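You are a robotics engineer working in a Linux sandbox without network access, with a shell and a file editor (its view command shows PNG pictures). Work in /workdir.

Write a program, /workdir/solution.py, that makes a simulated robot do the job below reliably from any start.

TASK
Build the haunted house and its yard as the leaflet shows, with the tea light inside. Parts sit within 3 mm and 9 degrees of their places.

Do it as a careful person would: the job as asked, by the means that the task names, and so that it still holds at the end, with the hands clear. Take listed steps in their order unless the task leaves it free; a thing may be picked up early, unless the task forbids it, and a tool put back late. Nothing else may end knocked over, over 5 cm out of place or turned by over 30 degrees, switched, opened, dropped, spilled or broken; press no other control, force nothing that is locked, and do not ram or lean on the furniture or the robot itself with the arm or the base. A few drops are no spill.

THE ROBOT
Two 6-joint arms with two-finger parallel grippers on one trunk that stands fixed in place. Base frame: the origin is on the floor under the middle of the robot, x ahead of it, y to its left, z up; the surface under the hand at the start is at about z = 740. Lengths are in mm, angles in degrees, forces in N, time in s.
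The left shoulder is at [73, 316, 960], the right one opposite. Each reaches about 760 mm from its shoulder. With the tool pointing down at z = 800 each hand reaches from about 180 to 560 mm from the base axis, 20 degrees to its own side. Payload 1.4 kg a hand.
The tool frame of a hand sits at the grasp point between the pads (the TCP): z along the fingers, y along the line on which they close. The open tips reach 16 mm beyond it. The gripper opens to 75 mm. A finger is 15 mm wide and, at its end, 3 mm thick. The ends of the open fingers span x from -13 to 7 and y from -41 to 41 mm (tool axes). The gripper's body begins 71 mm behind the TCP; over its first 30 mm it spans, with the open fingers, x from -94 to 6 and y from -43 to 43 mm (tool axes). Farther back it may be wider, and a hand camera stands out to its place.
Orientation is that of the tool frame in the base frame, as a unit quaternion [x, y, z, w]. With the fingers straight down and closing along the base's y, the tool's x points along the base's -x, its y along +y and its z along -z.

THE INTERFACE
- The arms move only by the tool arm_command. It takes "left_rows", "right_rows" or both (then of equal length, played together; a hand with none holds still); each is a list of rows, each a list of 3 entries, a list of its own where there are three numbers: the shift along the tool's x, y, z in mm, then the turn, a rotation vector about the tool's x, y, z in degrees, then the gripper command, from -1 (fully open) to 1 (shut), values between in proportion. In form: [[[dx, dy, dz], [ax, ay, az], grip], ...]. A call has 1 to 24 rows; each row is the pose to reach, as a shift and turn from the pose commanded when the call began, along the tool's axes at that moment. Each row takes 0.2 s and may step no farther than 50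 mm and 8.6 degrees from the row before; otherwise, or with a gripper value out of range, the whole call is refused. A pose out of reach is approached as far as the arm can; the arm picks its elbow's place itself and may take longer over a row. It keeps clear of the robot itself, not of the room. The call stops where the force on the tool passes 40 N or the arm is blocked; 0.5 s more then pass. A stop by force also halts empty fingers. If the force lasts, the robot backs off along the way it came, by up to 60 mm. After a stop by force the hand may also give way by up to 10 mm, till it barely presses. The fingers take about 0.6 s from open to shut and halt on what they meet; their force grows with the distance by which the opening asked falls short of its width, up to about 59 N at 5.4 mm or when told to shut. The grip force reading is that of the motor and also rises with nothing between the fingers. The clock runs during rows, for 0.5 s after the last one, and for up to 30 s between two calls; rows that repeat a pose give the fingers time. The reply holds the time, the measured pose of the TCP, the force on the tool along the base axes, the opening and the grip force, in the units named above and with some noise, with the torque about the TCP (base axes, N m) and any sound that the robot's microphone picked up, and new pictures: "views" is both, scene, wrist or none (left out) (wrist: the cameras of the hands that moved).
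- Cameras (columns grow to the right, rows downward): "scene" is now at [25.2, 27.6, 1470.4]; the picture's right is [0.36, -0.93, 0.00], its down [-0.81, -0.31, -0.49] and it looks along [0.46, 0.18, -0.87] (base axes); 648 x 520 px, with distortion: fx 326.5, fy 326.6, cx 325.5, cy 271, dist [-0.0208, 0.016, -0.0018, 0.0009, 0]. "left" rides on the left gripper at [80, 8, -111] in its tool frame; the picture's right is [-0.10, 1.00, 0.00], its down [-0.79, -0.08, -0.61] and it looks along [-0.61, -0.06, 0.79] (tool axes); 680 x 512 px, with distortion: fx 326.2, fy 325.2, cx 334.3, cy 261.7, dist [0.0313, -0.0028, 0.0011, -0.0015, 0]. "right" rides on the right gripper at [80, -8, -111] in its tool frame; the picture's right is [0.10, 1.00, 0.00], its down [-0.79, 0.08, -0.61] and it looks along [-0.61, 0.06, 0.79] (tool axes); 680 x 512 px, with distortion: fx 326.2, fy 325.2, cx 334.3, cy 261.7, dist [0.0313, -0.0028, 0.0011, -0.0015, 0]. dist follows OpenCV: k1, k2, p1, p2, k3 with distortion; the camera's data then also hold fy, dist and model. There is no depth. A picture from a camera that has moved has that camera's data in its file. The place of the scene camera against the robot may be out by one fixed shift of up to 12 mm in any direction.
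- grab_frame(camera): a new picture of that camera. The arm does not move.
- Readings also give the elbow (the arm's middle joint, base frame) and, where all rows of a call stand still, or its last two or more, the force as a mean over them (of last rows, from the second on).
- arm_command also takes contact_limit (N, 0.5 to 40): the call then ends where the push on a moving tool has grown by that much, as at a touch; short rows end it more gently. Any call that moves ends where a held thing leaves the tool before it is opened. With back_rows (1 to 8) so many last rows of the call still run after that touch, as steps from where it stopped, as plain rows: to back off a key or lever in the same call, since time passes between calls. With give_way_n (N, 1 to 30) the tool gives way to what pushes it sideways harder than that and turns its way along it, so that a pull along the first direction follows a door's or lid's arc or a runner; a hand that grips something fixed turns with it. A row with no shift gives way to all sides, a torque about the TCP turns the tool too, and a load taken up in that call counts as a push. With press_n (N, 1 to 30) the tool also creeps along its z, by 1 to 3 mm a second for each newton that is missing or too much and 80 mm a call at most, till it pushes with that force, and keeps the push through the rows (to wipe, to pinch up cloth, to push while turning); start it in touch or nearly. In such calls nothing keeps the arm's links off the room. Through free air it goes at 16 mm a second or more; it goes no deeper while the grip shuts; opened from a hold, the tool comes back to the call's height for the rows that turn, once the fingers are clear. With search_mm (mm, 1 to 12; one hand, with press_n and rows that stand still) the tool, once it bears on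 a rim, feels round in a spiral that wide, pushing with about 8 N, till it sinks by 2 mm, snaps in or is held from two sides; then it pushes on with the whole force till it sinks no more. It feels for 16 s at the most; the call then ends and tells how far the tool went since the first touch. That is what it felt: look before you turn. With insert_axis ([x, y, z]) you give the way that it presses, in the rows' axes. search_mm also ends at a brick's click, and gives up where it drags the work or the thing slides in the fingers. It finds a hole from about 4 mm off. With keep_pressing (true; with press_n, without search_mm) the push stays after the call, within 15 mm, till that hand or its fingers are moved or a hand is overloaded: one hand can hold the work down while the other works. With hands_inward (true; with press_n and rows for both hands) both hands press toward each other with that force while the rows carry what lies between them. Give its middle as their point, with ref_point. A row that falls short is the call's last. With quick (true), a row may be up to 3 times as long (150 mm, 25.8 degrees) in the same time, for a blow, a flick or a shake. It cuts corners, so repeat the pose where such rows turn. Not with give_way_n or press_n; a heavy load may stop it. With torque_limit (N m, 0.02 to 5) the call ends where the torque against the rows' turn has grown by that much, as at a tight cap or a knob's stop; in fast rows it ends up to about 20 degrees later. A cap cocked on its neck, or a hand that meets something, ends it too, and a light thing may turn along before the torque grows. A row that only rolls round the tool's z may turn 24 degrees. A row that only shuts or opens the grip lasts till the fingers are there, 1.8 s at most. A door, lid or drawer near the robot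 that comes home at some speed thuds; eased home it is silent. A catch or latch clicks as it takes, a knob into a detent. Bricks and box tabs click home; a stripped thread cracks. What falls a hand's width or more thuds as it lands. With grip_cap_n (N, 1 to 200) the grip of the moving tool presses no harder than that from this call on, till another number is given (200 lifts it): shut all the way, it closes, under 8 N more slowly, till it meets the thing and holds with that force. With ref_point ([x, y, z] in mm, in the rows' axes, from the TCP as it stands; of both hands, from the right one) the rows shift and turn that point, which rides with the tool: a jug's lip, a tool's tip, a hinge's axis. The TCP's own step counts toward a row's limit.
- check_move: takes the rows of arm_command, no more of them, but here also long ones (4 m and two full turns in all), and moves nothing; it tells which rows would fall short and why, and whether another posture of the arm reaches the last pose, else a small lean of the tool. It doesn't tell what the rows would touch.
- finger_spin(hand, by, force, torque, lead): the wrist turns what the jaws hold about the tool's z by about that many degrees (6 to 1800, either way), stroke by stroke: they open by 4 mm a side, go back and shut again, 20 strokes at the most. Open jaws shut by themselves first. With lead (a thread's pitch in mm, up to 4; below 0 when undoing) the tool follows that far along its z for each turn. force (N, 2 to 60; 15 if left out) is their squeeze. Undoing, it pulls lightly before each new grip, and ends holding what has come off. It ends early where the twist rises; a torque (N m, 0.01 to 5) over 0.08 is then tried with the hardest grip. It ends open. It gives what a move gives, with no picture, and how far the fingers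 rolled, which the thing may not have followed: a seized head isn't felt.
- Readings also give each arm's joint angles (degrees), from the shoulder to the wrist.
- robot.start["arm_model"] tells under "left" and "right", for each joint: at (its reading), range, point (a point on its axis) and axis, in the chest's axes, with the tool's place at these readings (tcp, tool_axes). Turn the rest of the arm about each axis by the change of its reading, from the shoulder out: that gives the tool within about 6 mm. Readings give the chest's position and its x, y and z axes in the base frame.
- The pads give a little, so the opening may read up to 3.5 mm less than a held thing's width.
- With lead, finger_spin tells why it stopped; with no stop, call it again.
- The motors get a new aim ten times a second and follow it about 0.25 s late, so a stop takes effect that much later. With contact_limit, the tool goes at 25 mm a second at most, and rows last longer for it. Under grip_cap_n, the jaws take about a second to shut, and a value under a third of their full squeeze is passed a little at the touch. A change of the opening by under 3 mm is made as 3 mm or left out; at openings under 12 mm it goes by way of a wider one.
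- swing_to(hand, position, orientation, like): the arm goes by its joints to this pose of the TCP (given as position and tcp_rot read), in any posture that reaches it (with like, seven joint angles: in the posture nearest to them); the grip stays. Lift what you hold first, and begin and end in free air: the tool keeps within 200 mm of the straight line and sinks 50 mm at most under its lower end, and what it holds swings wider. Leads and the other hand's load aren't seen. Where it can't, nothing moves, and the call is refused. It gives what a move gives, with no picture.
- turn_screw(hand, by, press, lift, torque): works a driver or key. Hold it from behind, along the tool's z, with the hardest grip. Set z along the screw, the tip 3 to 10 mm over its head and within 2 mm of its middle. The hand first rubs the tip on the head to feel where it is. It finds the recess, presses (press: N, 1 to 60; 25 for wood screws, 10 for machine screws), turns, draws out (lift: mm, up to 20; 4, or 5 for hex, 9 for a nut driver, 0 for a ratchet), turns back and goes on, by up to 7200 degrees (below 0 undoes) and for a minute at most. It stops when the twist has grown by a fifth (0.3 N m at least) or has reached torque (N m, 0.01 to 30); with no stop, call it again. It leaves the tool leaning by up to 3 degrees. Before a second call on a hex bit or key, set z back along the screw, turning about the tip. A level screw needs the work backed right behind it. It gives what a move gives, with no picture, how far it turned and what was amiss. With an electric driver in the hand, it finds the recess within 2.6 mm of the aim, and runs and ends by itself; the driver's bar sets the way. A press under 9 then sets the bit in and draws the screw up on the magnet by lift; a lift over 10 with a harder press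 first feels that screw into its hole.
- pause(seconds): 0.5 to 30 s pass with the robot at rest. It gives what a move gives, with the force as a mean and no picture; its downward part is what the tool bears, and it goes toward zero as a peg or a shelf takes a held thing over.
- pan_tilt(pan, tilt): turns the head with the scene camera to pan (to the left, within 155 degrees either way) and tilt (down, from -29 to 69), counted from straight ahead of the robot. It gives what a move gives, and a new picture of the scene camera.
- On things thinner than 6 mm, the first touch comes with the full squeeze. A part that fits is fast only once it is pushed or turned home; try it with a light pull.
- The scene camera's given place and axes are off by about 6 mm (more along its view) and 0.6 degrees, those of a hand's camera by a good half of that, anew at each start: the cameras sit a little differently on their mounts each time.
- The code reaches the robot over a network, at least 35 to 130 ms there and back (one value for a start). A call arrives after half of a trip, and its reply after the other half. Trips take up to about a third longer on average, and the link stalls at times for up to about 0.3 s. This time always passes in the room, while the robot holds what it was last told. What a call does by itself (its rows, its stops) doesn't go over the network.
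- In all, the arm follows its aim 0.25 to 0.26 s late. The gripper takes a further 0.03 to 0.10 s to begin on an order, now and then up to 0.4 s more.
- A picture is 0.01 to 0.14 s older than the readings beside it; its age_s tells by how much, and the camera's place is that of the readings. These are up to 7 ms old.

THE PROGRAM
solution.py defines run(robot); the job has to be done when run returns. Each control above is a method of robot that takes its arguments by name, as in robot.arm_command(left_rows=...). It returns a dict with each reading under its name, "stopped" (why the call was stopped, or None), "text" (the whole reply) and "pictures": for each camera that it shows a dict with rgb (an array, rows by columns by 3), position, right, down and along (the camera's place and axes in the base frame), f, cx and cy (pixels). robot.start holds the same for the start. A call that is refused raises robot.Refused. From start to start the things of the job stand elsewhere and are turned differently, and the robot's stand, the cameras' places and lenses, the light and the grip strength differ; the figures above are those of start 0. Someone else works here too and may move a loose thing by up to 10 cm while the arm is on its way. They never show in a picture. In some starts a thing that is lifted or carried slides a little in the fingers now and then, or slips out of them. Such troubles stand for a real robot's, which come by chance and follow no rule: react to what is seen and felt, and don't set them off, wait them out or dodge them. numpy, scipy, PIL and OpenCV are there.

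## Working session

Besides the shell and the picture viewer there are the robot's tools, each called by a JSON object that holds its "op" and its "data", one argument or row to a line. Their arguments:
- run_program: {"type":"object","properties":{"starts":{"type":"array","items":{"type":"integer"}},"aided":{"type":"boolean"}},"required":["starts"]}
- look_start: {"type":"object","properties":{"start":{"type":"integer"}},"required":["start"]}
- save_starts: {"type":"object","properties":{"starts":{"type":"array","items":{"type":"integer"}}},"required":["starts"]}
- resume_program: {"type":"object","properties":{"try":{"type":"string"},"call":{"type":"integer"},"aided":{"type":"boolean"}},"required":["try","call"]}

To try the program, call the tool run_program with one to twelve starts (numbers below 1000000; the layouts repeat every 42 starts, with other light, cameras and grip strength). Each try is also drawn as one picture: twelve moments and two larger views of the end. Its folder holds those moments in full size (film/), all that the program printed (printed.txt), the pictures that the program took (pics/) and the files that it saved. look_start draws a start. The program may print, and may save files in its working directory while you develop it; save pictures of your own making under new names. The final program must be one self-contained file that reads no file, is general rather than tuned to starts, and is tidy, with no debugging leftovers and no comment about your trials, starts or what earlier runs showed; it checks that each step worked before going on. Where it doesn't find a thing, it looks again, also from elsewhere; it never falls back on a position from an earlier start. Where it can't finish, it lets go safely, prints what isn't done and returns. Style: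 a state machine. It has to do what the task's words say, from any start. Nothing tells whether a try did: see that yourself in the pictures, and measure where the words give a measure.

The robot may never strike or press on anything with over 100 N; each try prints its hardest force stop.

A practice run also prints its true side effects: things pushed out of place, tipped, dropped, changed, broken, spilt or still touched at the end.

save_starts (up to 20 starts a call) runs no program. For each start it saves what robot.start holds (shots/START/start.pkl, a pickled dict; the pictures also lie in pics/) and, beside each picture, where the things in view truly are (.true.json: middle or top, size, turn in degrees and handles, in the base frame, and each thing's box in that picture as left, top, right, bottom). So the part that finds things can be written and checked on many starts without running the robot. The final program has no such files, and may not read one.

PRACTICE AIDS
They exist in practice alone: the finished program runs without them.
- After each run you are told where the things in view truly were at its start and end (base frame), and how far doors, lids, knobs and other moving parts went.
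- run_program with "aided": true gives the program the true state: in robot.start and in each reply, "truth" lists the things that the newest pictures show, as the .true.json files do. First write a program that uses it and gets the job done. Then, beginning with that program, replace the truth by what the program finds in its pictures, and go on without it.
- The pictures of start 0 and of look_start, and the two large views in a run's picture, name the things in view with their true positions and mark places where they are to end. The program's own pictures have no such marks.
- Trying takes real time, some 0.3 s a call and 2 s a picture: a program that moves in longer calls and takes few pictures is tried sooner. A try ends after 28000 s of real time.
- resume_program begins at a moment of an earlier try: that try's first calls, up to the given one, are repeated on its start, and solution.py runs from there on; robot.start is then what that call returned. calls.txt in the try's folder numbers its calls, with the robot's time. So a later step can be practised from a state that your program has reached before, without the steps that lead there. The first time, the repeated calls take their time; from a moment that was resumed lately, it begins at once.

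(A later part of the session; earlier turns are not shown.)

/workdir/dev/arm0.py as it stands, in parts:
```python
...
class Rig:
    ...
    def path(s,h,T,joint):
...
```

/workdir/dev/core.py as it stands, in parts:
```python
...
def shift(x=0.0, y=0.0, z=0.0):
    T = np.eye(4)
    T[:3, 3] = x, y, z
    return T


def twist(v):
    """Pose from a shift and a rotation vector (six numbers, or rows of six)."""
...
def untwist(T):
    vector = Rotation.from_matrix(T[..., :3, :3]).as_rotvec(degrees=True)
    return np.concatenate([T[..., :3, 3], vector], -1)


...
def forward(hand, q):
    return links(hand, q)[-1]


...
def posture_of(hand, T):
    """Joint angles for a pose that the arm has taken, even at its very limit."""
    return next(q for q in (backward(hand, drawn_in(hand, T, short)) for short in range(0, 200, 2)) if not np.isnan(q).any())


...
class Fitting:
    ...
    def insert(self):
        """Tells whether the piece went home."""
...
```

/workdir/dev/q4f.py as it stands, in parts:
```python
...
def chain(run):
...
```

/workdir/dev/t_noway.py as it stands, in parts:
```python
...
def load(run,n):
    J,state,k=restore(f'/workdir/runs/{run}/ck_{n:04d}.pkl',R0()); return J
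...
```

```bash
cd /workdir/dev; cat src/30_belief.py; sed -n 95,179p src/10_geometry.py
```

```text
# --------------------------------------------------------------------------
# What is known: one Kalman filter over the arms' errors and the things' poses
# --------------------------------------------------------------------------

ARM_ERRORS = {  # block: spread before anything is seen
    "stand": [2.5, 2.5, 1.5, 0.2, 0.2, 0.3],
    "zero": [0.7, 1.0, 1.0, 2.0, 2.0, 3.0],
    "gain": [0.15, 0.3, 0.2, 0.25, 0.25, 0.15],
    "sag": [0.1, 0.15, 0.4, 0.5],
    "wobble": [0.04, 0.04, 0.05, 0.15, 0.1, 0.12],
    "mount": [2.3, 2.0, 4.5, 0.3, 0.3, 0.3],
}
MIDDLE_POSTURE = np.array([0, 40, 70, 60, 90, 0.0])
BACKLASH, WRIST_STOP = 0.125, 87.0


@dataclass
class Thing:
    kind: str
    parent: str  # a thing, a hand or None for the room
    nominal: np.ndarray


@dataclass
class ArmState:
    reading: np.ndarray = None
    joints: np.ndarray = None
    opening: float = FULL_OPENING
    play: float = 0.0  # how far the first joint's link trails its motor


class Belief:
    def __init__(self):
        self.blocks, self.x, self.P = {}, np.zeros(0), np.zeros((0, 0))
        self.things, self.keep_out = {}, []
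        self.arms = {hand: ArmState() for hand in SIDE}
        for hand in SIDE:
            for block, spread in ARM_ERRORS.items():
                self.restart((hand, block), spread)
        self.restart(("scene", "mount"), [7, 7, 10, 0.6, 0.6, 0.6])

    def restart(self, key, spread):
        if key not in self.blocks:
            self.blocks[key] = np.arange(len(spread)) + len(self.x)
            self.x, self.P = np.pad(self.x, (0, len(spread))), np.pad(self.P, (0, len(spread)))
        at = self.blocks[key]
        self.x[at] = self.P[at] = self.P[:, at] = 0
        self.P[at, at] = np.square(spread)

    def loosen(self, name, spread, frame=np.eye(4)):
        """Allow for a small move of a thing, along and about the axes of a frame within it."""
        at = self.blocks[name]
        moves = untwist(frame @ twist(0.01 * np.diag(spread)) @ inv(frame)) * 100
        self.P[np.ix_(at, at)] += moves.T @ moves

    def spread(self, name):
        at = self.blocks[name]
        return np.sqrt(self.P[at, at])

    def put(self, name, parent, pose, spread):
        """Believe a thing to be at a pose in its parent's frame."""
        self.things[name] = Thing(kind_of(name), parent, pose)
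        self.restart(name, spread)

    def attach(self, name, parent, spread):
        self.put(name, parent, inv(self.pose(parent)) @ self.pose(name), spread)

    def children(self, parent):
        return [name for name, thing in self.things.items() if thing.parent == parent]

    def read(self, reply):
        for hand, arm in self.arms.items():
            if hand + "_position" not in reply:
                continue
            reading = shift(*reply[hand + "_position"])
            reading[:3, :3] = Rotation.from_quat(reply[hand + "_tcp_rot"]).as_matrix()
            joints = np.delete(np.array(reply[hand + "_joint angles"], float), 2)
            if arm.joints is not None:
                self._follow(hand, joints - arm.joints)
            arm.reading, arm.joints = reading, joints
            arm.opening = reply[hand + "_grip_width"]

    def _follow(self, hand, moved):
        """A moving arm takes up its backlash and forgets its last small errors."""
        arm = self.arms[hand]
        arm.play = float(np.clip(arm.play - moved[0], -BACKLASH, BACKLASH))
        kept = np.exp(-np.maximum(abs(moved) - 0.1, 0) / 3 - max(norm(moved) - 0.2, 0) / 25)
        at = self.blocks[hand, "wobble"]
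        self.x[at] *= kept
        self.P[at] *= kept[:, None]
        self.P[:, at] *= kept
        self.P[at, at] += (1 - kept**2) * np.square(ARM_ERRORS["wobble"])

    def joint_errors(self, hand, q, x, play):
        part = {block: x[..., self.blocks[hand, block]] for block in ARM_ERRORS}
        errors = part["zero"] + part["wobble"] + part["gain"] * np.radians(q - MIDDLE_POSTURE)
        errors[..., 0] += play
        errors[..., 1:5] += part["sag"] * hand_weight_torques(hand, q)
        return errors

    def stand(self, hand, x):
        shoulder = shift(*SHOULDER * (1, SIDE[hand], 1))
        return shoulder @ twist(x[..., self.blocks[hand, "stand"]]) @ inv(shoulder)

    def correction(self, hand, q, x=None, play=0.0):
        """The pose that turns a tool reading at this posture into the tool's true pose."""
        x = self.x if x is None else x
        return self.stand(hand, x) @ forward(hand, q + self.joint_errors(hand, q, x, play)) @ inv(forward(hand, q))

    def tools(self, hand, postures):
        """Where the tool truly is when the joints read so."""
        return self.stand(hand, self.x) @ forward(hand, postures + self.joint_errors(hand, postures, self.x, 0.0))

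    def postures(self, hand, tools):
        """About what the joints read when the tool is truly at these poses."""
        return backward(hand, inv(self.stand(hand, self.x)) @ tools) - self.x[self.blocks[hand, "zero"]]

    def posture(self, hand, tool):
        """Just what they read at one pose."""
        q = self.postures(hand, tool)
        return q + self.x[self.blocks[hand, "zero"]] - self.joint_errors(hand, q, self.x, self.arms[hand].play)

    def slack(self, hand, postures):
        """The slack of postures as they are read; a wrist that reads too little meets its stop sooner."""
        return np.fmin(slack(postures), WRIST_STOP - postures[..., 3] - self.x[self.blocks[hand, "zero"][3]])

    def pose(self, name, x=None):
        """True pose of a thing or a tool in the room; rows of states give an array of poses."""
        x = self.x if x is None else x
        if name is None:
            return np.eye(4)
        if name in SIDE:
            arm = self.arms[name]
            return self.correction(name, arm.joints, x, arm.play) @ arm.reading
        return self.pose(self.things[name].parent, x) @ self.local(name, x)

    def local(self, name, x=None):
        return self.things[name].nominal @ twist((self.x if x is None else x)[..., self.blocks[name]])

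    def mount(self, hand, x=None):
        return camera_mount(hand) @ twist((self.x if x is None else x)[..., self.blocks[hand, "mount"]])

    def camera(self, picture, x=None):
        x = self.x if x is None else x
        if picture.camera in SIDE:
            return self.pose(picture.camera, x) @ self.mount(picture.camera, x)
        return picture.given @ twist(x[..., self.blocks["scene", "mount"]])

    def predict(self, relation):
        """A pose that depends on the state: its value, Jacobian and covariance."""
        poses = relation(np.vstack([self.x, self.x + 1e-3 * np.eye(len(self.x))]))
        H = untwist(inv(poses[0]) @ poses[1:]).T / 1e-3
        return poses[0], H, H @ self.P @ H.T + np.diag([1e-3] * 3 + [1e-4] * 3)

    def learn(self, relation, H, prior, found, posterior):
        """Take over the pose and covariance that a measurement gave for a relation."""
        gain = self.P @ H.T @ inv(prior)
        for _ in range(3):
            self.x = self.x + gain @ untwist(inv(relation(self.x)) @ found)
        self.P = self.P - gain @ (prior - posterior) @ gain.T
        self.P = (self.P + self.P.T) / 2
    return shift(x, y, z) @ turn(2, yaw)


# --------------------------------------------------------------------------
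# The robot
# --------------------------------------------------------------------------

SIDE = {"left": 1.0, "right": -1.0}
OTHER = {"left": "right", "right": "left"}
SHOULDER = np.array([60.0, 300.0, 960.0])
SHOULDER_OUT, UPPER_ARM, FOREARM, ELBOW_OUT, WRIST = 20.0, 264.0, 245.0, 60.0, 73.7
HAND = np.array([44.1, 0.0, 166.5])
JOINT_RANGE = np.array([[-148, 173], [-88, 118], [2, 175], [-88, 88], [2, 178], [-118, 118.0]])
EASY_ELBOW, LEAST_ELBOW = 41.0, 30.0  # a straighter arm is read less truly; it no longer follows its commands
FULL_OPENING = 75.0
DOWN = turn(1, 180)


def links(hand, q):
    """Frames of the six joints and of the tool, for one posture or rows of them."""
    s, q = SIDE[hand], np.asarray(q, float)
    steps = (shift(*SHOULDER * (1, s, 1)) @ turn(2, -s * q[..., 0]),
             shift(x=SHOULDER_OUT) @ turn(1, q[..., 1]),
             shift(z=UPPER_ARM) @ turn(1, q[..., 2]),
             shift(-ELBOW_OUT, 0, FOREARM) @ turn(1, q[..., 3]),
             shift(z=WRIST) @ turn(0, s * (90 - q[..., 4])),
             turn(2, -s * q[..., 5]),
             shift(*HAND))
    frames = [steps[0]]
    for step in steps[1:]:
        frames.append(frames[-1] @ step)
    return frames


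def forward(hand, q):
    return links(hand, q)[-1]


def backward(hand, T):
    """Joint angles for a tool pose or an array of them; NaN where it is too far."""
    s = SIDE[hand]
    wrist = T[..., :3, 3] - T[..., :3, 0] * HAND[0] - T[..., :3, 2] * HAND[2] - SHOULDER * (1, s, 1)
    azimuth = np.arctan2(wrist[..., 1], wrist[..., 0])
    cos, sin = np.cos(azimuth), np.sin(azimuth)
    sideways = cos[..., None] * T[..., 1, :3] - sin[..., None] * T[..., 0, :3]
    pitch = np.arctan2(cos * T[..., 0, 2] + sin * T[..., 1, 2], T[..., 2, 2]) % (2 * math.pi)
    lean, roll = np.arcsin(np.clip(-sideways[..., 2], -1, 1)), np.arctan2(sideways[..., 0], sideways[..., 1])
    out = np.hypot(wrist[..., 0], wrist[..., 1]) - SHOULDER_OUT - WRIST * np.sin(pitch)
    up = wrist[..., 2] - WRIST * np.cos(pitch)
    fore = math.hypot(FOREARM, ELBOW_OUT)
    cosine = (out**2 + up**2 - UPPER_ARM**2 - fore**2) / (2 * UPPER_ARM * fore)
    bend = np.arccos(np.where(abs(cosine) <= 1, cosine, np.nan))
    shoulder = np.arctan2(out, up) - np.arctan2(fore * np.sin(bend), UPPER_ARM + fore * cosine)
    elbow = bend + math.atan2(ELBOW_OUT, FOREARM)
    return np.degrees(np.stack([-s * azimuth, shoulder, elbow, pitch - shoulder - elbow, math.pi / 2 - s * lean, -s * roll], -1))


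def drawn_in(hand, T, distance):
    """A tool pose, shifted toward the shoulder."""
    return shift(*distance * unit(SHOULDER * (1, SIDE[hand], 1) - apply(T, [-HAND])[0])) @ T


def posture_of(hand, T):
    """Joint angles for a pose that the arm has taken, even at its very limit."""
    return next(q for q in (backward(hand, drawn_in(hand, T, short)) for short in range(0, 200, 2)) if not np.isnan(q).any())


def slack(q):
    """Degrees left to the nearest joint stop, or half the millimetres to a stretched arm; negative out of reach."""
    room = np.minimum(q - JOINT_RANGE[:, 0], JOINT_RANGE[:, 1] - q).min(-1)
    bend = q[..., 2] - math.degrees(math.atan2(ELBOW_OUT, FOREARM))
    return np.nan_to_num(np.minimum(room, (0.0196 * bend * abs(bend) - 1) / 2), nan=-90.0)


def hand_weight_torques(hand, q):
    """About the four joints that the hand's weight bends."""
    frames = links(hand, q)
    middle = apply(frames[-1], [(-35, 0, -110)])[..., 0, :]
    axes = [frames[j][..., :3, 1] for j in (1, 2, 3)] + [-SIDE[hand] * frames[4][..., :3, 0]]
    return np.stack([(axis * np.cross(middle - frames[j + 1][..., :3, 3], (0, 0, -0.012))).sum(-1)
                     for j, axis in enumerate(axes)], -1)


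def camera_mount(hand):
    return shift(80.4, 7.9 * SIDE[hand], -111.3) @ turn(2, 90 + 5.6 * SIDE[hand]) @ turn(0, -37.76)
```

```bash
cd /workdir/dev; cat t_lag.py | head -40; cat > t_jl.py <<'E'
import sys,glob
from harness import *
def lags(run,h):
    L=pickle.load(open(run+'/calls.pkl','rb'))
    aim=None; out=[]
    for n,k,kw,r in L:
        if h+'_position' not in r: continue
        rd=shift(*r[h+'_position']); rd[:3,:3]=Rotation.from_quat(r[h+'_tcp_rot']).as_matrix()
        q=np.delete(np.array(r[h+'_joint angles'],float),2)
        if aim is None: aim=rd; q0=q
        if k=='swing_to' and kw['hand']==h:
            aim=shift(*kw['position']); aim[:3,:3]=Rotation.from_quat(kw['orientation']).as_matrix()
        if k=='arm_command' and h+'_rows' in kw:
            row=kw[h+'_rows'][-1]; aim=aim@twist(np.r_[row[0],row[1]])
            out.append((n,posture_of(h,aim)-q,q-q0,q,(aim-rd)[:3,3],r[h+'_contact_force']))
        q0=q
    return out
if __name__=='__main__':
    run=glob.glob('/workdir/runs/'+sys.argv[1])[0]; h=sys.argv[2]; a,b=int(sys.argv[3]),int(sys.argv[4])
    np.set_printoptions(precision=2,suppress=True,linewidth=200)
    for n,l,m,q,c,F in lags(run,h):
        if a<=n<=b: print(n,'lag',l,'moved',m,'cart',c.round(1))
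E
python3 t_jl.py 050_start733 left 428 470;  python3 t_jl.py 050_start733 left 70 92
```

```text
import sys; sys.path.insert(0,'/workdir/dev')
from q4f import *
for run in sorted(sum((glob.glob(f'/workdir/runs/{p}') for p in sys.argv[1:]),[])):
    try: C=list(chain(run))
    except (FileNotFoundError,IndexError): continue
    line=run[-12:]+f' L{int(run.split("start")[1])%42:2d}'
    for hand in SIDE:
        D=np.array([q-Q[-1] for n,h,Q,q,r,bad in C if h==hand and not bad and not np.isnan(Q[-1]).any()])
        line+=f'  {hand[0]} med {np.median(D,0).round(1)[1:4]} p90 {np.percentile(abs(D),90,axis=0).round(1)[1:4]}'
    print(line)Traceback (most recent call last):
  File "/workdir/dev/t_jl.py", line 21, in <module>
    for n,l,m,q,c,F in lags(run,h):
                       ~~~~^^^^^^^
  File "/workdir/dev/t_jl.py", line 15, in lags
    out.append((n,posture_of(h,aim)-q,q-q0,q,(aim-rd)[:3,3],r[h+'_contact_force']))
                  ~~~~~~~~~~^^^^^^^
  File "/workdir/dev/core.py", line 159, in posture_of
    return next(q for q in (backward(hand, drawn_in(hand, T, short)) for short in range(0, 200, 2)) if not np.isnan(q).any())
StopIteration
Traceback (most recent call last):
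  File "/workdir/dev/t_jl.py", line 21, in <module>
    for n,l,m,q,c,F in lags(run,h):
                       ~~~~^^^^^^^
  File "/workdir/dev/t_jl.py", line 15, in lags
    out.append((n,posture_of(h,aim)-q,q-q0,q,(aim-rd)[:3,3],r[h+'_contact_force']))
                  ~~~~~~~~~~^^^^^^^
  File "/workdir/dev/core.py", line 159, in posture_of
    return next(q for q in (backward(hand, drawn_in(hand, T, short)) for short in range(0, 200, 2)) if not np.isnan(q).any())
StopIteration
```

```bash
cd /workdir/dev; cat q4f.py | head -50; python3 t_lag.py '050_*' '049_*' 2>&1 | cut -c1-200
```

```text
import pickle,glob,sys,numpy as np
from harness import *
from scipy.spatial.transform import Rotation
def reading(r,h):
    T=shift(*r[h+'_position']); T[:3,:3]=Rotation.from_quat(r[h+'_tcp_rot']).as_matrix(); return T
def chain(run):
    L=pickle.load(open(f'{run}/calls.pkl','rb'))
    J,st,n0=restore(sorted(glob.glob(run+'/ck_*.pkl'))[0],None); aims=dict(J.arms.aims)
    for n,k,kw,r in L:
        if n<=n0: continue
        for h in SIDE:
            if k=='arm_command' and h+'_rows' in kw:
                rows=np.array([[*a,*b] for a,b,_ in kw[h+'_rows']]); P=aims[h]@twist(rows)
                bad=r['stopped'] or any('reach' in key for key in r)
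                aims[h]=reading(r,h) if bad else P[-1]
                yield n,h,backward(h,P),np.delete(np.array(r[h+'_joint angles']),2),r,bad
if __name__=='__main__':
  out=[]
  for run in sorted(sum((glob.glob(f'/workdir/runs/{p}') for p in sys.argv[1:]),[])):
    try: C=list(chain(run))
    except (FileNotFoundError,IndexError): continue
    for n,h,Q,q,r,bad in C:
        if Q[-1][3]>84.5 and not bad: out.append((Q[-1][3],f"{run[-12:]} {n} {h[0]} cmd {Q[-1].round(0)} d {(q-Q[-1]).round(1)} My {r[h+'_moment'][1]}"))
  out.sort(reverse=True)
  for o in out[:32]: print(o[1])
  for n,h,Q,q,r,bad in chain('/workdir/runs/036_start480'):
      if n in(178,): print(n); print(Q.round(0))
049_start672 L 0  l med [-0.2 -0.1  0.3] p90 [0.8 0.8 0.8]  r med [ 0.1 -0.5  0.2] p90 [0.9 0.9 1. ]
049_start674 L 2  l med [-0.1 -0.2  0.2] p90 [0.8 0.8 0.8]  r med [-0.1  0.   0. ] p90 [0.7 0.7 0.8]
049_start677 L 5  l med [-0.2  0.   0. ] p90 [0.8 0.6 0.7]  r med [-0.2  0.2 -0. ] p90 [0.7 0.6 0.7]
049_start680 L 8  l med [-0.1 -0.  -0. ] p90 [0.9 0.8 0.9]  r med [-0.1 -0.   0. ] p90 [1.  0.7 0.8]
049_start682 L10  l med [-0.1 -0.   0. ] p90 [0.7 0.7 0.7]  r med [-0.3  0.1 -0.1] p90 [1.  0.9 0.8]
049_start683 L11  l med [-0.3  0.2 -0. ] p90 [0.9 0.9 0.7]  r med [-0.1  0.   0. ] p90 [0.9 0.7 0.7]
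049_start689 L17  l med [-0.2  0.   0. ] p90 [0.8 0.8 0.7]  r med [-0.1 -0.  -0. ] p90 [0.9 0.6 0.7]
049_start690 L18  l med [-0.1 -0.1  0.1] p90 [0.8 0.7 0.9]  r med [-0.3  0.2  0. ] p90 [1.  0.7 0.6]
049_start693 L21  l med [-0.2 -0.1  0.1] p90 [0.8 0.8 0.7]  r med [-0.2  0.2 -0. ] p90 [1.  0.8 0.9]
049_start694 L22  l med [-0.1 -0.   0. ] p90 [0.7 0.7 0.7]  r med [-0.2  0.  -0. ] p90 [0.8 0.8 0.8]
049_start703 L31  l med [-0.3  0.1  0.1] p90 [0.7 0.6 0.6]  r med [-0.1 -0.1  0. ] p90 [0.9 0.7 0.9]
049_start713 L41  l med [-0.4  0.1  0.1] p90 [0.9 0.8 0.8]  r med [-0.2  0.1 -0.1] p90 [0.8 0.6 0.8]
050_start717 L 3  l med [-0.1 -0.1  0.1] p90 [1.  1.  0.9]  r med [-0.2 -0.   0. ] p90 [0.9 0.8 0.9]
050_start719 L 5  l med [-0.1 -0.   0. ] p90 [0.8 0.7 0.8]  r med [-0.2  0.2 -0. ] p90 [1.  1.3 0.9]
050_start730 L16  l med [ 0.  -0.1  0. ] p90 [0.8 0.8 0.8]  r med [-0.4  0.1 -0. ] p90 [1.  0.8 0.8]
050_start733 L19  l med [-0.8  1.  -0.4] p90 [1.6 2.  1.2]  r med [-0.1  0.1  0.2] p90 [0.7 0.8 1.1]
050_start735 L21  l med [ 0.  -0.2  0.1] p90 [0.7 0.7 0.8]  r med [-0.1  0.1  0.1] p90 [0.9 0.6 0.8]
050_start738 L24  l med [ 0.  -0.2  0.2] p90 [0.8 0.9 0.9]  r med [-0.2  0.2 -0.1] p90 [0.9 0.7 0.7]
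050_start742 L28  l med [-0.1 -0.1  0.2] p90 [0.8 0.9 0.8]  r med [-0.3  0.2  0. ] p90 [0.9 0.9 0.8]
050_start743 L29  l med [-0.2  0.1  0. ] p90 [1.  0.8 0.9]  r med [-0.2  0.   0. ] p90 [0.9 0.6 0.9]
050_start748 L34  l med [-0.3  0.3 -0.1] p90 [1.  1.  0.8]  r med [-0.1  0.  -0.3] p90 [1.  0.8 1. ]
050_start750 L36  l med [-0.1  0.   0.1] p90 [0.7 0.6 0.6]  r med [-0.2  0.1 -0. ] p90 [1.  0.7 0.8]
050_start751 L37  l med [-0.1 -0.1  0.1] p90 [0.8 0.8 0.7]  r med [-0.3 -0.   0.1] p90 [1.  0.7 1. ]
050_start752 L38  l med [-0.2  0.1 -0.1] p90 [0.7 0.7 0.7]  r med [-0.2  0.2 -0. ] p90 [1.  0.8 0.7]
```

```bash
cd /workdir/dev; ./lg 050_start733 0 80 -m -l | grep -E "^[0-9]+#[0-9]+ (l |PRINT|[A-Z]+ )" | grep -v "fingers" | cut -c1-150 | head -70; python3 - <<'E'
import pickle
L=pickle.load(open('/workdir/runs/050_start733/calls.pkl','rb'))
for n,k,kw,r in L:
    if k not in('arm_command','grab_frame','pan_tilt') or r.get('stopped') or any('reach' in key for key in r): print(n,k,{a:b for a,b in r.items() if 'reach' in a or a=='stopped'})
print(sorted({a for n,k,kw,r in L for a in r}))
E
```

```text
0#0 SURVEY tea light cpu 0
2#1 l travel<parkx9 lag [1.1 -1.0 -0.3] w 75.0
5#3 CALIBRATE tea light cpu 5
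12#4 l travel<gox10 lag [-0.5 -2.8 -1.1] w 75.0
15#6 l travel<gox6 lag [1.6 -0.7 0.8] w 75.0
19#8 l travel<gox15 lag [-0.4 0.2 -0.0] w 75.0
22#10 l travel<gox7 lag [-0.4 1.6 0.4] w 75.0
24#12 l travel<parkx9 lag [0.7 2.3 0.9] w 75.0
36#20 EXAMINE tea light cpu 9
48#26 ARRANGE tea light cpu 12
48#26 PLAN tea light cpu 16
48#26 PICK tea light cpu 17
64#29 l travel<gox17 lag [1.2 -1.3 -2.6] w 55.0
66#31 l slide<take_holdx6 lag [1.2 -1.0 -1.4] w 55.0
66#32 l tea light: NO sh 0.45 am 39 su 9 d [0.3 -1.1 1.1 -0.5 -0.0 0.1]
67#33 l slide<settlex2 lag [2.5 0.6 -1.4] w 55.0
68#34 l slide<settlex2 lag [2.3 -0.0 4.0] w 55.0
69#35 l slide<settlex2 lag [2.8 0.7 2.9] w 55.0
70#36 l slide<settlex2 lag [1.0 0.7 -0.5] w 55.0
72#37 l jaws<take_holdx2 lag [1.6 -0.2 0.1] w 35.9
73#38 l slide<risex4 lag [1.8 -1.1 7.6] w 35.9
73#38 CARRY tea light cpu 18
78#39 l travel<gox20 lag [1.7 -1.0 -1.4] w 35.9
78#39 FIT tea light cpu 18
84#43 l slide<hoverx2 lag [1.7 0.6 -1.5] w 35.9 state [-3.2 1.2 11.8 -8.5 0.1 0.1] edge [-3.2 1.0 1.0]
85#44 l slide<settlex2 lag [2.3 0.3 -0.0] w 35.9 state [-1.9 0.4 11.9 -8.6 0.1 -0.1] edge [-1.8 0.2 1.1]
86#45 l slide<settlex2 lag [3.9 0.0 4.8] w 35.9 state [-1.7 -0.5 12.7 -8.7 0.1 0.1] edge [-1.8 -0.7 1.8]
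87#46 l slide<settlex2 lag [4.2 -0.3 4.7] w 35.9 state [-0.5 -0.8 13.4 -9.0 -0.3 -0.2] edge [-0.4 -1.0 2.4]
88#47 l slide<landx4 lag [2.6 0.7 0.5] w 35.9 state [-0.7 -0.4 5.9 -8.7 0.2 0.2] edge [-0.8 -0.6 -5.0]
88#49 GLANCE land tea light aim [0.0 -2.0] read [-1.3 -1.4 -5.0] seen [-1.2 -0.9 -4.6] state [-1.2 -0.7 6.3 -8.7 -0.4 0.0]
92#50 l follow<rightx12 lag [-8.6 2.0 -12.4] w 35.9 state [-0.9 2.1 2.7 -0.2 0.1 0.2] edge [-1.0 2.1 -5.4]
92#52 GLANCE press_home tea light aim [0.0 -2.0] read [-0.6 1.0 -5.4] seen [-0.4 0.8 -4.9] state [-0.3 0.8 3.2 -0.4 -0.5 0.1]
92#52 INSERT tea light left recess manner 1 OK 10s
92#52 RELEASE tea light cpu 20
93#53 l relax<let_gox2 lag [-0.8 -0.6 -0.3] w 35.9
94#54 l jaws<let_gox2 lag [-0.6 -0.5 -0.4] w 47.9
96#55 l slide<withdrawx6 lag [-0.5 1.7 1.9] w 47.9
96#55 CHECK tea light cpu 20
96#56 EXAMINE left wall cpu 20
96#57 PLAN left wall cpu 21
96#57 PICK left wall cpu 21
103#58 l travel<gox21 lag [0.1 1.2 -2.8] w 20.8
105#60 l slide<take_holdx7 lag [-0.3 1.0 -1.9] w 20.8
106#62 l slide<settlex2 lag [1.7 1.8 1.5] w 20.8
108#63 l slide<settlex2 lag [2.7 1.8 4.3] w 20.8
108#64 l slide<settlex2 lag [2.4 1.1 2.8] w 20.8
110#65 l jaws<take_holdx2 lag [2.3 1.4 2.7] w 3.1
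111#66 l slide<risex5 lag [1.8 1.0 4.1] w 3.1
111#66 CARRY left wall cpu 22
118#68 l travel<gox26 lag [1.7 1.3 -3.3] w 3.1
118#68 FIT left wall cpu 23
122#72 l slide<hoverx2 lag [3.6 -2.2 0.3] w 3.1 state [-5.6 2.9 9.1 16.1 0.8 -0.1] edge [-5.6 -3.0 0.8]
123#73 l slide<settlex2 lag [0.9 1.2 0.1] w 3.1 state [-1.9 2.6 9.5 16.2 0.3 -0.0] edge [-1.9 -2.6 1.2]
124#74 l slide<settlex2 lag [0.6 -1.7 0.7] w 3.1 state [-2.2 2.5 8.7 16.2 0.4 -0.1] edge [-2.2 -2.6 0.5]
126#75 l slide<settlex2 lag [1.4 0.5 0.7] w 3.1 state [-2.6 2.5 8.8 16.2 0.4 -0.1] edge [-2.7 -2.6 0.5]
127#76 l slide<landx3 lag [2.7 0.5 -4.5] w 3.1 state [-2.4 2.2 7.2 16.2 0.4 -0.0] edge [-2.4 -2.3 -1.0]
127#78 GLANCE land left wall aim [0.0 -2.0] read [-2.2 -2.5 -1.5] seen [-4.7 -3.1 -0.1] state [-4.7 3.0 8.2 16.4 0.3 0.1]
129#79 l slide<hoverx2 lag [2.0 -0.8 4.8] w 3.1 state [-1.4 2.3 10.3 16.0 0.1 -0.3] edge [-1.4 -2.4 2.0]
130#80 l slide<settlex2 lag [2.4 -0.6 1.8] w 3.1 state [-4.6 2.5 7.5 16.3 1.0 0.3] edge [-4.6 -2.5 -0.8]
['chest axes', 'chest position', 'head pan, tilt', "left joints allow a turn about the tool's z of", 'left_contact_force', 'left_elbow', 'left_grip_width', 'left_gripper_force', 'left_joint angles', 'left_mean force', 'left_moment', 'left_position', 'left_tcp_rot', "right joints allow a turn about the tool's z of", 'right_contact_force', 'right_elbow', 'right_grip_width', 'right_gripper_force', 'right_joint angles', 'right_mean force', 'right_moment', 'right_position', 'right_tcp_rot', 'stopped', 't', 'taken']
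```

```bash
cd /workdir/dev; cat > t_jl.py <<'E'
import sys; sys.path.insert(0,'/workdir/dev')
from q4f import *
np.set_printoptions(precision=2,suppress=True,linewidth=200)
run=glob.glob('/workdir/runs/'+sys.argv[1])[0]; hand=sys.argv[2]; a,b=int(sys.argv[3]),int(sys.argv[4])
last=None
for n,h,Q,q,r,bad in chain(run):
    if h!=hand: continue
    if a<=n<=b:
        d=untwist(inv(forward(h,Q[-1]))@forward(h,q))
        print(n,'q',q.round(0),'q-cmd',q-Q[-1],'moved',(q-last).round(1) if last is not None else '','tool',d.round(1))
    last=q
E
python3 t_jl.py 050_start733 left 27 130 | cut -c1-190 | head -60;  python3 t_jl.py 050_start733 left 428 460 | cut -c1-190
```

```text
29 q [61. 59. 59. 34. 90.  1.] q-cmd [ 0.08 -0.89  1.11 -0.42 -0.06 -0.2 ] moved  tool [ 0.1 -0.8 -3.2  0.1 -0.2  0.3]
31 q [61. 68. 47. 38. 91.  1.] q-cmd [ 0.03 -0.75  1.14 -0.41 -0.01 -0.06] moved [ -0.1   9.4 -12.5   4.3   0.1  -0.1] tool [ 0.6 -0.3 -2.1  0.  -0.   0.1]
33 q [61. 69. 46. 39. 91.  1.] q-cmd [ 0.22 -0.34  0.31  0.08 -0.02  0.2 ] moved [ 0.   0.8 -1.4  0.5  0.   0. ] tool [-0.  -2.4 -1.7  0.1  0.  -0. ]
34 q [61. 69. 45. 39. 90.  1.] q-cmd [ 0.12  0.5  -0.32  0.24 -0.11  0.11] moved [-0.1  0.  -0.4  0.  -0.1  0. ] tool [ 2.5 -1.6  2.6  0.2  0.4 -0. ]
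35 q [61. 69. 46. 39. 91.  1.] q-cmd [ 0.22  0.4  -0.12  0.14 -0.14 -0.05] moved [ 0.  -0.1  0.4 -0.1  0.1  0.2] tool [ 2.8 -2.5  2.5  0.2  0.4  0.2]
36 q [61. 69. 46. 39. 91.  0.] q-cmd [ 0.12 -0.23  0.37 -0.26 -0.08  0.2 ] moved [-0.1  0.   0.1  0.   0.  -0.3] tool [-0.2 -1.5 -0.5  0.1 -0.1 -0.1]
37 q [61. 69. 45. 40. 91.  0.] q-cmd [ 0.12 -0.03 -0.03  0.34 -0.08  0.2 ] moved [ 0.   0.2 -0.4  0.6  0.   0. ] tool [ 1.  -1.5 -0.6  0.1  0.3 -0.1]
38 q [61. 68. 44. 41. 91.  0.] q-cmd [ 0.11  0.4   0.93 -0.85 -0.07 -0.06] moved [ 0.1 -0.8 -0.7  1.6  0.   0. ] tool [ 5.6 -1.3  6.2  0.1  0.5  0.2]
39 q [ 10.  34. 113.   0.  82.  -6.] q-cmd [ 0.04 -0.46  0.4   0.1   0.24 -0.02] moved [-50.4 -34.6  68.5 -40.7  -8.6  -6.5] tool [ 0.7  0.1 -2.  -0.2  0.1  0. ]
43 q [ 10.  36. 115.  -5.  82.  -6.] q-cmd [ 0.3  -0.57  0.46  0.03  0.47 -0.14] moved [-0.1  1.7  2.4 -5.  -0.3  0.4] tool [ 0.  -1.2 -2.2 -0.3 -0.   0.4]
44 q [ 10.  36. 115.  -5.  82.  -6.] q-cmd [ 0.19 -0.37  0.71 -0.29  0.26  0.16] moved [-0.1  0.2 -0.2  0.  -0.2 -0.3] tool [ 2.2 -1.3 -1.2 -0.1  0.1 -0. ]
45 q [ 10.  36. 115.  -4.  82.  -6.] q-cmd [ 0.19  0.38  0.51 -0.19  0.36 -0.24] moved [ 0.   0.  -0.2  0.1  0.1  0.2] tool [ 6.2 -0.5  1.8 -0.2  0.7  0.3]
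46 q [ 10.  36. 115.  -5.  81.  -6.] q-cmd [ 0.09  0.27  0.51 -0.31  0.16  0.06] moved [-0.1 -0.1  0.  -0.4 -0.2 -0.3] tool [ 5.  -0.6  1.4 -0.1  0.5 -0.1]
47 q [ 10.  37. 115.  -6.  82.  -6.] q-cmd [ 0.23 -0.16  0.34  0.27  0.23 -0.24] moved [ 0.2  1.3  0.  -0.7  0.1  0.3] tool [ 2.8 -1.3 -0.7 -0.1  0.5  0.4]
50 q [ 12.  39. 107.   7.  87.  -7.] q-cmd [-0.09 -1.77  0.36 -1.22 -0.2   0.15] moved [ 2.1  2.2 -7.9 12.3  5.5 -1.1] tool [-13.2   1.3  -8.   -0.2  -2.6  -0.1]
53 q [ 12.  39. 107.   7.  87.  -7.] q-cmd [-0.11  0.01 -0.12  0.03 -0.09 -0.02] moved [-0.1  0.1 -0.2  0.1 -0.1  0. ] tool [-0.7  0.7 -0.1  0.  -0.1 -0.1]
54 q [ 12.  39. 107.   7.  87.  -7.] q-cmd [-0.11 -0.09 -0.02  0.03 -0.09 -0.02] moved [ 0.  -0.1  0.1  0.   0.   0. ] tool [-0.5  0.7 -0.5  0.  -0.1 -0.1]
55 q [ 12.  33. 111.   9.  87.  -7.] q-cmd [ 0.22  0.33 -0.02 -0.42  0.14  0.03] moved [-0.1 -6.2  3.7  2.4 -0.1 -0.3] tool [-0.1 -1.2  2.  -0.  -0.1  0.2]
58 q [ -25.   26.  100.   58.   90. -115.] q-cmd [ 0.12 -0.65  0.32 -0.03 -0.18 -0.05] moved [ -37.    -7.2  -10.4   48.8    3.6 -107.6] tool [-1.5 -0.1 -2.5 -0.4 -0.   0.2]
60 q [ -25.   32.  106.   46.   90. -115.] q-cmd [ 0.02 -0.64  0.44 -0.21 -0.3  -0.16] moved [ -0.3   6.    6.  -12.    0.   -0.2] tool [-1.1  0.1 -2.1 -0.5 -0.1  0.2]
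62 q [ -25.   32.  106.   46.   91. -114.] q-cmd [ 0.01 -0.25  0.85 -0.6  -0.13 -0.13] moved [ 0.   0.5 -0.1  0.   0.3  0.4] tool [-1.4 -1.8  1.8 -0.1 -0.1  0.1]
63 q [ -25.   32.  106.   46.   91. -115.] q-cmd [-0.03  0.49  0.35 -0.1  -0.06 -0.09] moved [-0.1 -0.1 -0.5  0.5  0.  -0.5] tool [-1.3 -2.6  4.5  0.6 -0.4  0.1]
64 q [ -25.   32.  106.   46.   91. -115.] q-cmd [-0.    0.26  0.35 -0.02 -0.09 -0.22] moved [ 0.1 -0.1  0.  -0.3 -0.1  0.4] tool [-1.4 -2.3  3.2  0.5 -0.3  0.2]
65 q [ -25.   32.  106.   46.   91. -115.] q-cmd [-0.    0.16  0.35 -0.02 -0.09 -0.22] moved [ 0.  -0.1  0.   0.   0.   0. ] tool [-1.3 -2.   2.5  0.4 -0.3  0.2]
66 q [ -25.   30.  104.   50.   91. -115.] q-cmd [-0.01  0.54  0.21 -0.17  0.02  0.03] moved [ 0.  -2.3 -1.6  4.   0.   0. ] tool [-0.6 -1.6  4.2  0.5 -0.2 -0. ]
67 q [ 14.  63.  38.  82. 106.  10.] q-cmd [ 0.03 -1.59  2.42 -1.21 -0.13 -0.06] moved [ 39.5  33.6 -66.3  31.8  15.6 124.2] tool [ 1.6  0.4 -2.5  0.2 -0.3 -0. ]
68 q [ 14.  67.  38.  82. 106.  10.] q-cmd [ 0.13 -1.49  2.12 -0.91 -0.13  0.14] moved [ 0.1  3.7 -0.3  0.3  0.   0.2] tool [ 1.9 -0.3 -3.2  0.2 -0.3 -0.1]
72 q [ 14.  71.  33.  84. 106.  10.] q-cmd [-0.15 -1.11  2.52 -0.77  0.06  0.25] moved [-0.2  4.3 -4.6  2.  -0.1 -0.3] tool [ 3.9  1.4  1.3 -0.1  0.6 -0.2]
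73 q [ 14.  72.  32.  84. 106.  10.] q-cmd [ 0.17 -0.71  1.51 -0.82  0.07 -0.14] moved [ 0.2  0.4 -1.   0.   0.2  0.1] tool [ 0.9 -1.   0.1 -0.1 -0.1  0.3]
74 q [ 14.  72.  32.  84. 106.  10.] q-cmd [-0.17 -0.51  1.2  -0.62  0.16  0.16] moved [-0.2  0.2 -0.3  0.2 -0.1  0. ] tool [ 0.7  1.5  1.2 -0.2  0.1 -0.3]
75 q [ 14.  71.  33.  84. 106.  10.] q-cmd [ 0.15 -1.01  2.2  -1.22  0.16 -0.05] moved [ 0.1 -0.5  1.  -0.6  0.   0. ] tool [ 1.2 -0.7  0.7 -0.2 -0.1  0.2]
76 q [ 14.  72.  32.  84. 106.  10.] q-cmd [ 0.16 -0.57  0.11  0.92  0.16 -0.09] moved [ 0.1  0.4 -0.6  0.3  0.   0. ] tool [ 3.   1.2 -4.9 -0.3  0.4  0.4]
79 q [ 14.  71.  33.  84. 106.   9.] q-cmd [-0.03 -0.48  2.21 -1.29  0.16  0.07] moved [ 0.  -0.9  1.1 -0.6  0.  -0.3] tool [ 1.9 -0.5  5.1 -0.2  0.4  0. ]
80 q [ 15.  72.  32.  85. 106.  10.] q-cmd [ 0.03 -0.03  0.61  0.    0.01  0.07] moved [ 0.1  1.2 -1.6  1.3  0.   0.6] tool [ 2.2 -0.4  1.8 -0.1  0.5  0.1]
81 q [ 15.  71.  33.  84. 106.  10.] q-cmd [ 0.07 -0.39  1.46 -0.7   0.15  0.26] moved [ 0.  -1.2  1.2 -1.1  0.  -0.4] tool [ 1.7 -0.8  2.6 -0.2  0.3 -0.1]
82 q [ 14.  70.  34.  83. 106.  10.] q-cmd [ 0.   -1.53  2.71 -1.51  0.05 -0.19] moved [-0.1 -0.3  0.9 -0.4  0.   0.1] tool [ 1.   0.7 -0.9  0.  -0.3  0.1]
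83 q [ 14.  72.  32.  84. 106.  10.] q-cmd [ 0.04 -1.09  1.15 -0.18  0.02  0.27] moved [-0.1  1.1 -1.5  0.6 -0.1  0. ] tool [ 1.5  1.  -4.2 -0.  -0.1 -0.3]
86 q [ 14.  71.  32.  84. 106.  10.] q-cmd [ 0.16 -0.01  1.44 -0.93 -0.01  0.27] moved [ 0.1 -0.5  0.4 -0.1  0.   0. ] tool [ 1.6 -2.8  5.2 -0.1  0.4  0. ]
87 q [ 15.  71.  33.  84. 106.  10.] q-cmd [ 0.07 -0.95  2.24 -1.23 -0.12  0.25] moved [ 0.1 -0.1  0.8 -0.3  0.   0. ] tool [ 1.6 -1.3  1.4  0.1  0.1 -0.2]
88 q [ 14.  71.  33.  84. 106.   9.] q-cmd [-0.19 -0.65  1.74 -0.73 -0.03  0.05] moved [-0.2  0.3 -0.5  0.5  0.  -0.3] tool [ 2.1  1.2  2.1 -0.   0.4 -0.1]
89 q [ 14.  71.  33.  84. 106.  10.] q-cmd [ 0.08 -0.95  2.04 -1.13 -0.09 -0.05] moved [ 0.  -0.3  0.3 -0.4  0.   0.5] tool [ 1.2 -0.9  0.6  0.1 -0.   0.1]
90 q [ 14.  72.  32.  84. 106.  10.] q-cmd [ 0.06 -0.72  0.38  0.37 -0.04  0.25] moved [ 0.   0.9 -1.6  0.5  0.  -0.3] tool [ 1.6  0.7 -4.4  0.   0.  -0.2]
93 q [ 14.  72.  31.  85. 106.  10.] q-cmd [ 0.12  0.11  0.38 -0.13 -0.11  0.11] moved [ 0.1  0.  -0.7  0.8  0.   0.4] tool [ 1.2 -1.8  2.   0.   0.3  0.1]
94 q [ 14.  72.  30.  85. 106.  10.] q-cmd [-0.01  0.62 -0.52  0.28 -0.01  0.27] moved [ 0.   0.2 -0.9  0.3  0.  -0.4] tool [ 0.4 -0.9  2.7 -0.1  0.4 -0.2]
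95 q [ 14.  71.  33.  84. 106.  10.] q-cmd [-0.01 -0.53  2.04 -1.03 -0.13 -0.16] moved [ 0.  -1.2  3.  -1.6  0.   0. ] tool [ 2.4 -0.9  3.9  0.1  0.5  0.3]
96 q [ 14.  72.  31.  85. 106.  10.] q-cmd [-0.07 -0.27  0.78 -0.23 -0.12  0.1 ] moved [-0.1  1.1 -1.7  1.2  0.   0. ] tool [ 1.4  0.1  1.   0.1  0.3 -0.1]
97 q [ 14.  72.  32.  84. 106.  10.] q-cmd [ 0.12 -1.34  1.12 -0.31 -0.06  0.05] moved [ 0.1 -0.4  0.4 -1.2  0.   0.1] tool [ 0.4  0.6 -6.2  0.1 -0.5 -0.1]
100 q [ 14.  70.  33.  84. 106.  10.] q-cmd [ 0.03 -0.25  2.2  -1.3   0.01 -0.03] moved [ 0.  -1.8  1.8  0.4  0.  -0.1] tool [ 2.3 -1.7  6.6 -0.1  0.6  0.2]
101 q [ 15.  69.  34.  84. 106.  10.] q-cmd [ 0.05 -1.59  3.24 -1.87  0.05 -0.11] moved [ 0.1 -0.4  0.7  0.   0.1  0. ] tool [ 1.4 -0.2  0.7 -0.  -0.2  0.1]
104 q [ 15.  72.  31.  85. 106.  10.] q-cmd [ 0.19 -0.4   1.16 -0.39  0.11 -0.05] moved [ 0.   2.7 -2.8  0.8  0.   0.1] tool [ 1.9 -1.1  0.9 -0.2  0.3  0.3]
105 q [ 14.  72.  31.  85. 106.  10.] q-cmd [ 0.07 -0.2   0.75 -0.42  0.01  0.07] moved [-0.1 -0.1 -0.4  0.  -0.1 -0.1] tool [ 0.7 -0.9  1.3 -0.   0.1  0. ]
106 q [ 14.  71.  32.  84. 106.  10.] q-cmd [-0.01 -1.07  2.25 -1.22  0.11 -0.04] moved [-0.2 -0.7  1.5 -0.8  0.1  0. ] tool [ 1.2  0.4  0.7 -0.1 -0.1  0. ]
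107 q [ 14.  71.  34.  83. 106.  10.] q-cmd [ 0.24 -1.89  3.75 -2.24  0.08 -0.13] moved [ 0.1 -0.7  1.5 -1.   0.   0. ] tool [ 1.3 -1.4  0.  -0.  -0.4  0.2]
108 q [ 15.  71.  33.  83. 106.  10.] q-cmd [ 0.25 -1.96  2.8  -1.24  0.11 -0.01] moved [ 0.2  0.6 -0.9  0.3  0.   0.1] tool [ 1.7 -0.1 -4.6 -0.1 -0.5  0.1]
111 q [ 14.  72.  32.  84. 106.   9.] q-cmd [-0.07 -0.81  1.81 -1.08  0.13  0.03] moved [-0.2  0.6 -1.3  1.   0.  -0.4] tool [ 0.6  0.7  1.2 -0.1 -0.1 -0.1]
112 q [ 14.  72.  31.  85. 106.  10.] q-cmd [ 0.13 -0.61  1.41 -0.79  0.09 -0.15] moved [ 0.   0.2 -0.4  0.3  0.   0.4] tool [ 0.8 -0.8  0.6 -0.1 -0.   0.3]
113 q [ 14.  72.  31.  85. 106.   9.] q-cmd [-0.   -0.31  0.91 -0.59  0.04  0.15] moved [-0.1  0.3 -0.5  0.2  0.  -0.3] tool [ 0.3 -0.3  1.3 -0.   0.  -0.1]
114 q [ 14.  72.  31.  85. 106.  10.] q-cmd [ 0.25 -0.07  1.51 -0.79 -0.07 -0.15] moved [ 0.2 -0.6  0.6 -0.2 -0.1  0.3] tool [ 2.3 -3.1  4.7 -0.1  0.6  0.6]
115 q [ 14.  73.  29.  86. 106.   9.] q-cmd [ 0.03 -0.28 -0.54  1.13  0.09  0.05] moved [ 0.   1.3 -2.   0.8  0.1 -0.4] tool [ 2.1  1.7 -4.8 -0.1  0.3  0.1]
118 q [ 15.  71.  32.  84. 106.  10.] q-cmd [ 0.11  0.15  0.73 -0.38  0.03 -0.26] moved [ 0.1 -1.7  2.9 -1.4 -0.1  0.3] tool [ 1.5 -1.4  3.7 -0.1  0.4  0.5]
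428 q [-37.  20. 113.  47.  99.  54.] q-cmd [-0.38  0.28 -0.32  0.53 -0.15 -0.53] moved [  9.5 -13.7  16.6 -14.9  15.5   9.5] tool [-0.8  1.9  0.3 -0.4  0.4  0.2]
430 q [-36.  19. 114.  46.  99.  53.] q-cmd [-0.36  0.19 -0.    0.32 -0.2  -0.15] moved [ 0.2 -0.5  0.5 -0.6  0.2 -0.3] tool [ 0.1  2.2  1.  -0.3  0.5 -0.1]
431 q [-36.  20. 114.  46.  99.  53.] q-cmd [-0.36 -0.55  0.54 -0.18 -0.18 -0.61] moved [ 0.   0.1  0.1 -0.2  0.   0. ] tool [-0.4  2.5 -0.6  0.2  0.1  0.2]
432 q [-38.  29. 118.  31.  99.  52.] q-cmd [-0.09 -0.92  0.43  0.01  0.12 -0.2 ] moved [ -1.1   9.3   4.9 -14.5   0.   -1.4] tool [-1.   1.1 -3.2  0.3 -0.4  0. ]
434 q [-38.  29. 118.  31.  99.  52.] q-cmd [-0.18 -0.63  0.66 -0.32  0.05 -0.54] moved [-0.4  0.3 -0.2  0.  -0.2  0.1] tool [-0.2  2.3 -1.   0.2 -0.2  0.3]
435 q [-38.  29. 118.  31.  99.  52.] q-cmd [-0.36 -0.53  0.66 -0.33 -0.14 -0.54] moved [0.  0.1 0.  0.  0.  0. ] tool [-0.3  2.7 -0.5  0.2  0.   0.2]
436 q [-38.  29. 118.  31.  99.  52.] q-cmd [-0.36 -0.53  0.66 -0.43 -0.14 -0.54] moved [ 0.   0.   0.  -0.1  0.   0. ] tool [-0.5  2.4 -0.4  0.3 -0.   0.1]
437 q [-38.  29. 118.  31.  99.  52.] q-cmd [-0.36 -0.43  0.56 -0.33 -0.14 -0.54] moved [ 0.   0.1 -0.1  0.1  0.   0. ] tool [-0.5  2.4 -0.3  0.2  0.   0.2]
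438 q [-38.  29. 118.  31.  99.  52.] q-cmd [-0.36 -0.43  0.56 -0.63 -0.44 -0.54] moved [ 0.   0.   0.  -0.3 -0.3  0. ] tool [-0.6  0.8 -0.3  0.6  0.1  0.1]
439 q [-38.  26. 118.  35.  99.  52.] q-cmd [-0.14  0.21  0.79 -0.47 -0.06 -0.23] moved [-0.1 -3.3 -0.7  3.9 -0.1 -0.1] tool [ 2.6  3.6  3.5 -0.4  0.4  0.2]
440 q [13. 48. 53. 74. 92.  8.] q-cmd [ 0.17 -1.01  1.87 -0.92  0.19  0.38] moved [ 50.8  22.  -64.9  38.5  -6.5 -44.4] tool [ 2.7 -0.7  0.  -0.2 -0.1 -0.2]
444 q [13. 48. 54. 72. 92.  7.] q-cmd [-0.07 -1.1   1.09 -0.58  0.17  0.19] moved [ 0.1  0.3  1.4 -1.7 -0.3 -0.3] tool [ 0.4  1.  -3.7 -0.1 -0.6 -0.3]
445 q [13. 48. 54. 72. 92.  7.] q-cmd [-0.01 -1.    1.74 -0.77  0.2  -0.3 ] moved [-0.1  0.1  0.2  0.1  0.1  0.1] tool [ 2.6  1.3 -0.5 -0.2 -0.1  0.3]
446 q [13. 48. 54. 72. 92.  7.] q-cmd [ 0.1  -1.    1.84 -0.97  0.17 -0.2 ] moved [ 0.   0.   0.1 -0.2 -0.1  0. ] tool [ 2.4  0.1  0.  -0.1 -0.2  0.3]
447 q [13. 49. 53. 72. 92.  7.] q-cmd [ 0.09 -0.6   0.94 -0.17  0.07 -0.24] moved [ 0.   0.4 -0.9  0.8 -0.1  0. ] tool [ 2.4  0.  -0.9 -0.1  0.2  0.3]
448 q [13. 48. 56. 70. 92.  7.] q-cmd [ 0.12 -0.54  0.59 -0.11 -0.03  0.01] moved [ 0.1 -0.4  2.6 -2.8  0.1  0. ] tool [ 1.3 -0.8 -1.8  0.1 -0.1  0.1]
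449 q [13. 48. 58. 68. 92.  7.] q-cmd [-0.18 -1.38  0.82  0.25 -0.04  0.09] moved [-0.2 -0.4  2.1 -1.6 -0.2 -0.2] tool [ 1.9  1.7 -7.3  0.1 -0.3 -0.3]
450 q [13. 48. 59. 67. 92.  8.] q-cmd [ 0.09 -1.98  0.4   0.88  0.06 -0.08] moved [ 0.  -0.5  0.9 -0.8  0.3  0.4] tool [  1.3   0.2 -13.7   0.   -0.7   0.1]
453 q [13. 48. 58. 68. 92.  7.] q-cmd [ 0.01 -1.25  2.24 -1.   -0.1   0.23] moved [ 0.   0.6 -1.1  1.1 -0.3 -0.2] tool [ 3.8 -0.1 -0.4  0.1 -0.  -0.2]
456 q [13. 48. 57. 69. 92.  8.] q-cmd [ 0.03 -0.82  1.27 -0.64 -0.03  0.05] moved [ 0.   0.2 -0.5  0.3  0.1  0.3] tool [ 1.7 -0.1 -0.9  0.1 -0.2 -0. ]
457 q [13. 48. 58. 68. 92.  7.] q-cmd [ 0.11 -0.91  1.78 -1.03  0.03  0.12] moved [ 0.1 -0.1  0.5 -0.4 -0.1 -0.5] tool [ 2.3 -0.6  0.4 -0.  -0.2 -0. ]
458 q [13. 48. 57. 69. 92.  8.] q-cmd [-0.02 -0.71  1.28 -0.62 -0.14 -0.09] moved [ 0.   0.2 -0.5  0.4  0.   0.4] tool [ 2.   0.1 -0.2  0.1 -0.   0.1]
459 q [13. 48. 57. 68. 92.  7.] q-cmd [-0.04 -0.71  1.29 -0.81 -0.05  0.21] moved [-0.1  0.   0.  -0.2  0.1 -0.3] tool [ 1.2  0.2  0.   0.1 -0.2 -0.3]
460 q [13. 48. 58. 68. 92.  7.] q-cmd [ 0.08 -1.35 -0.55  1.41  0.05 -0.19] moved [ 0.  -0.5  1.  -0.7  0.1  0.2] tool [  0.3   0.1 -13.    0.   -0.5   0.3]
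```

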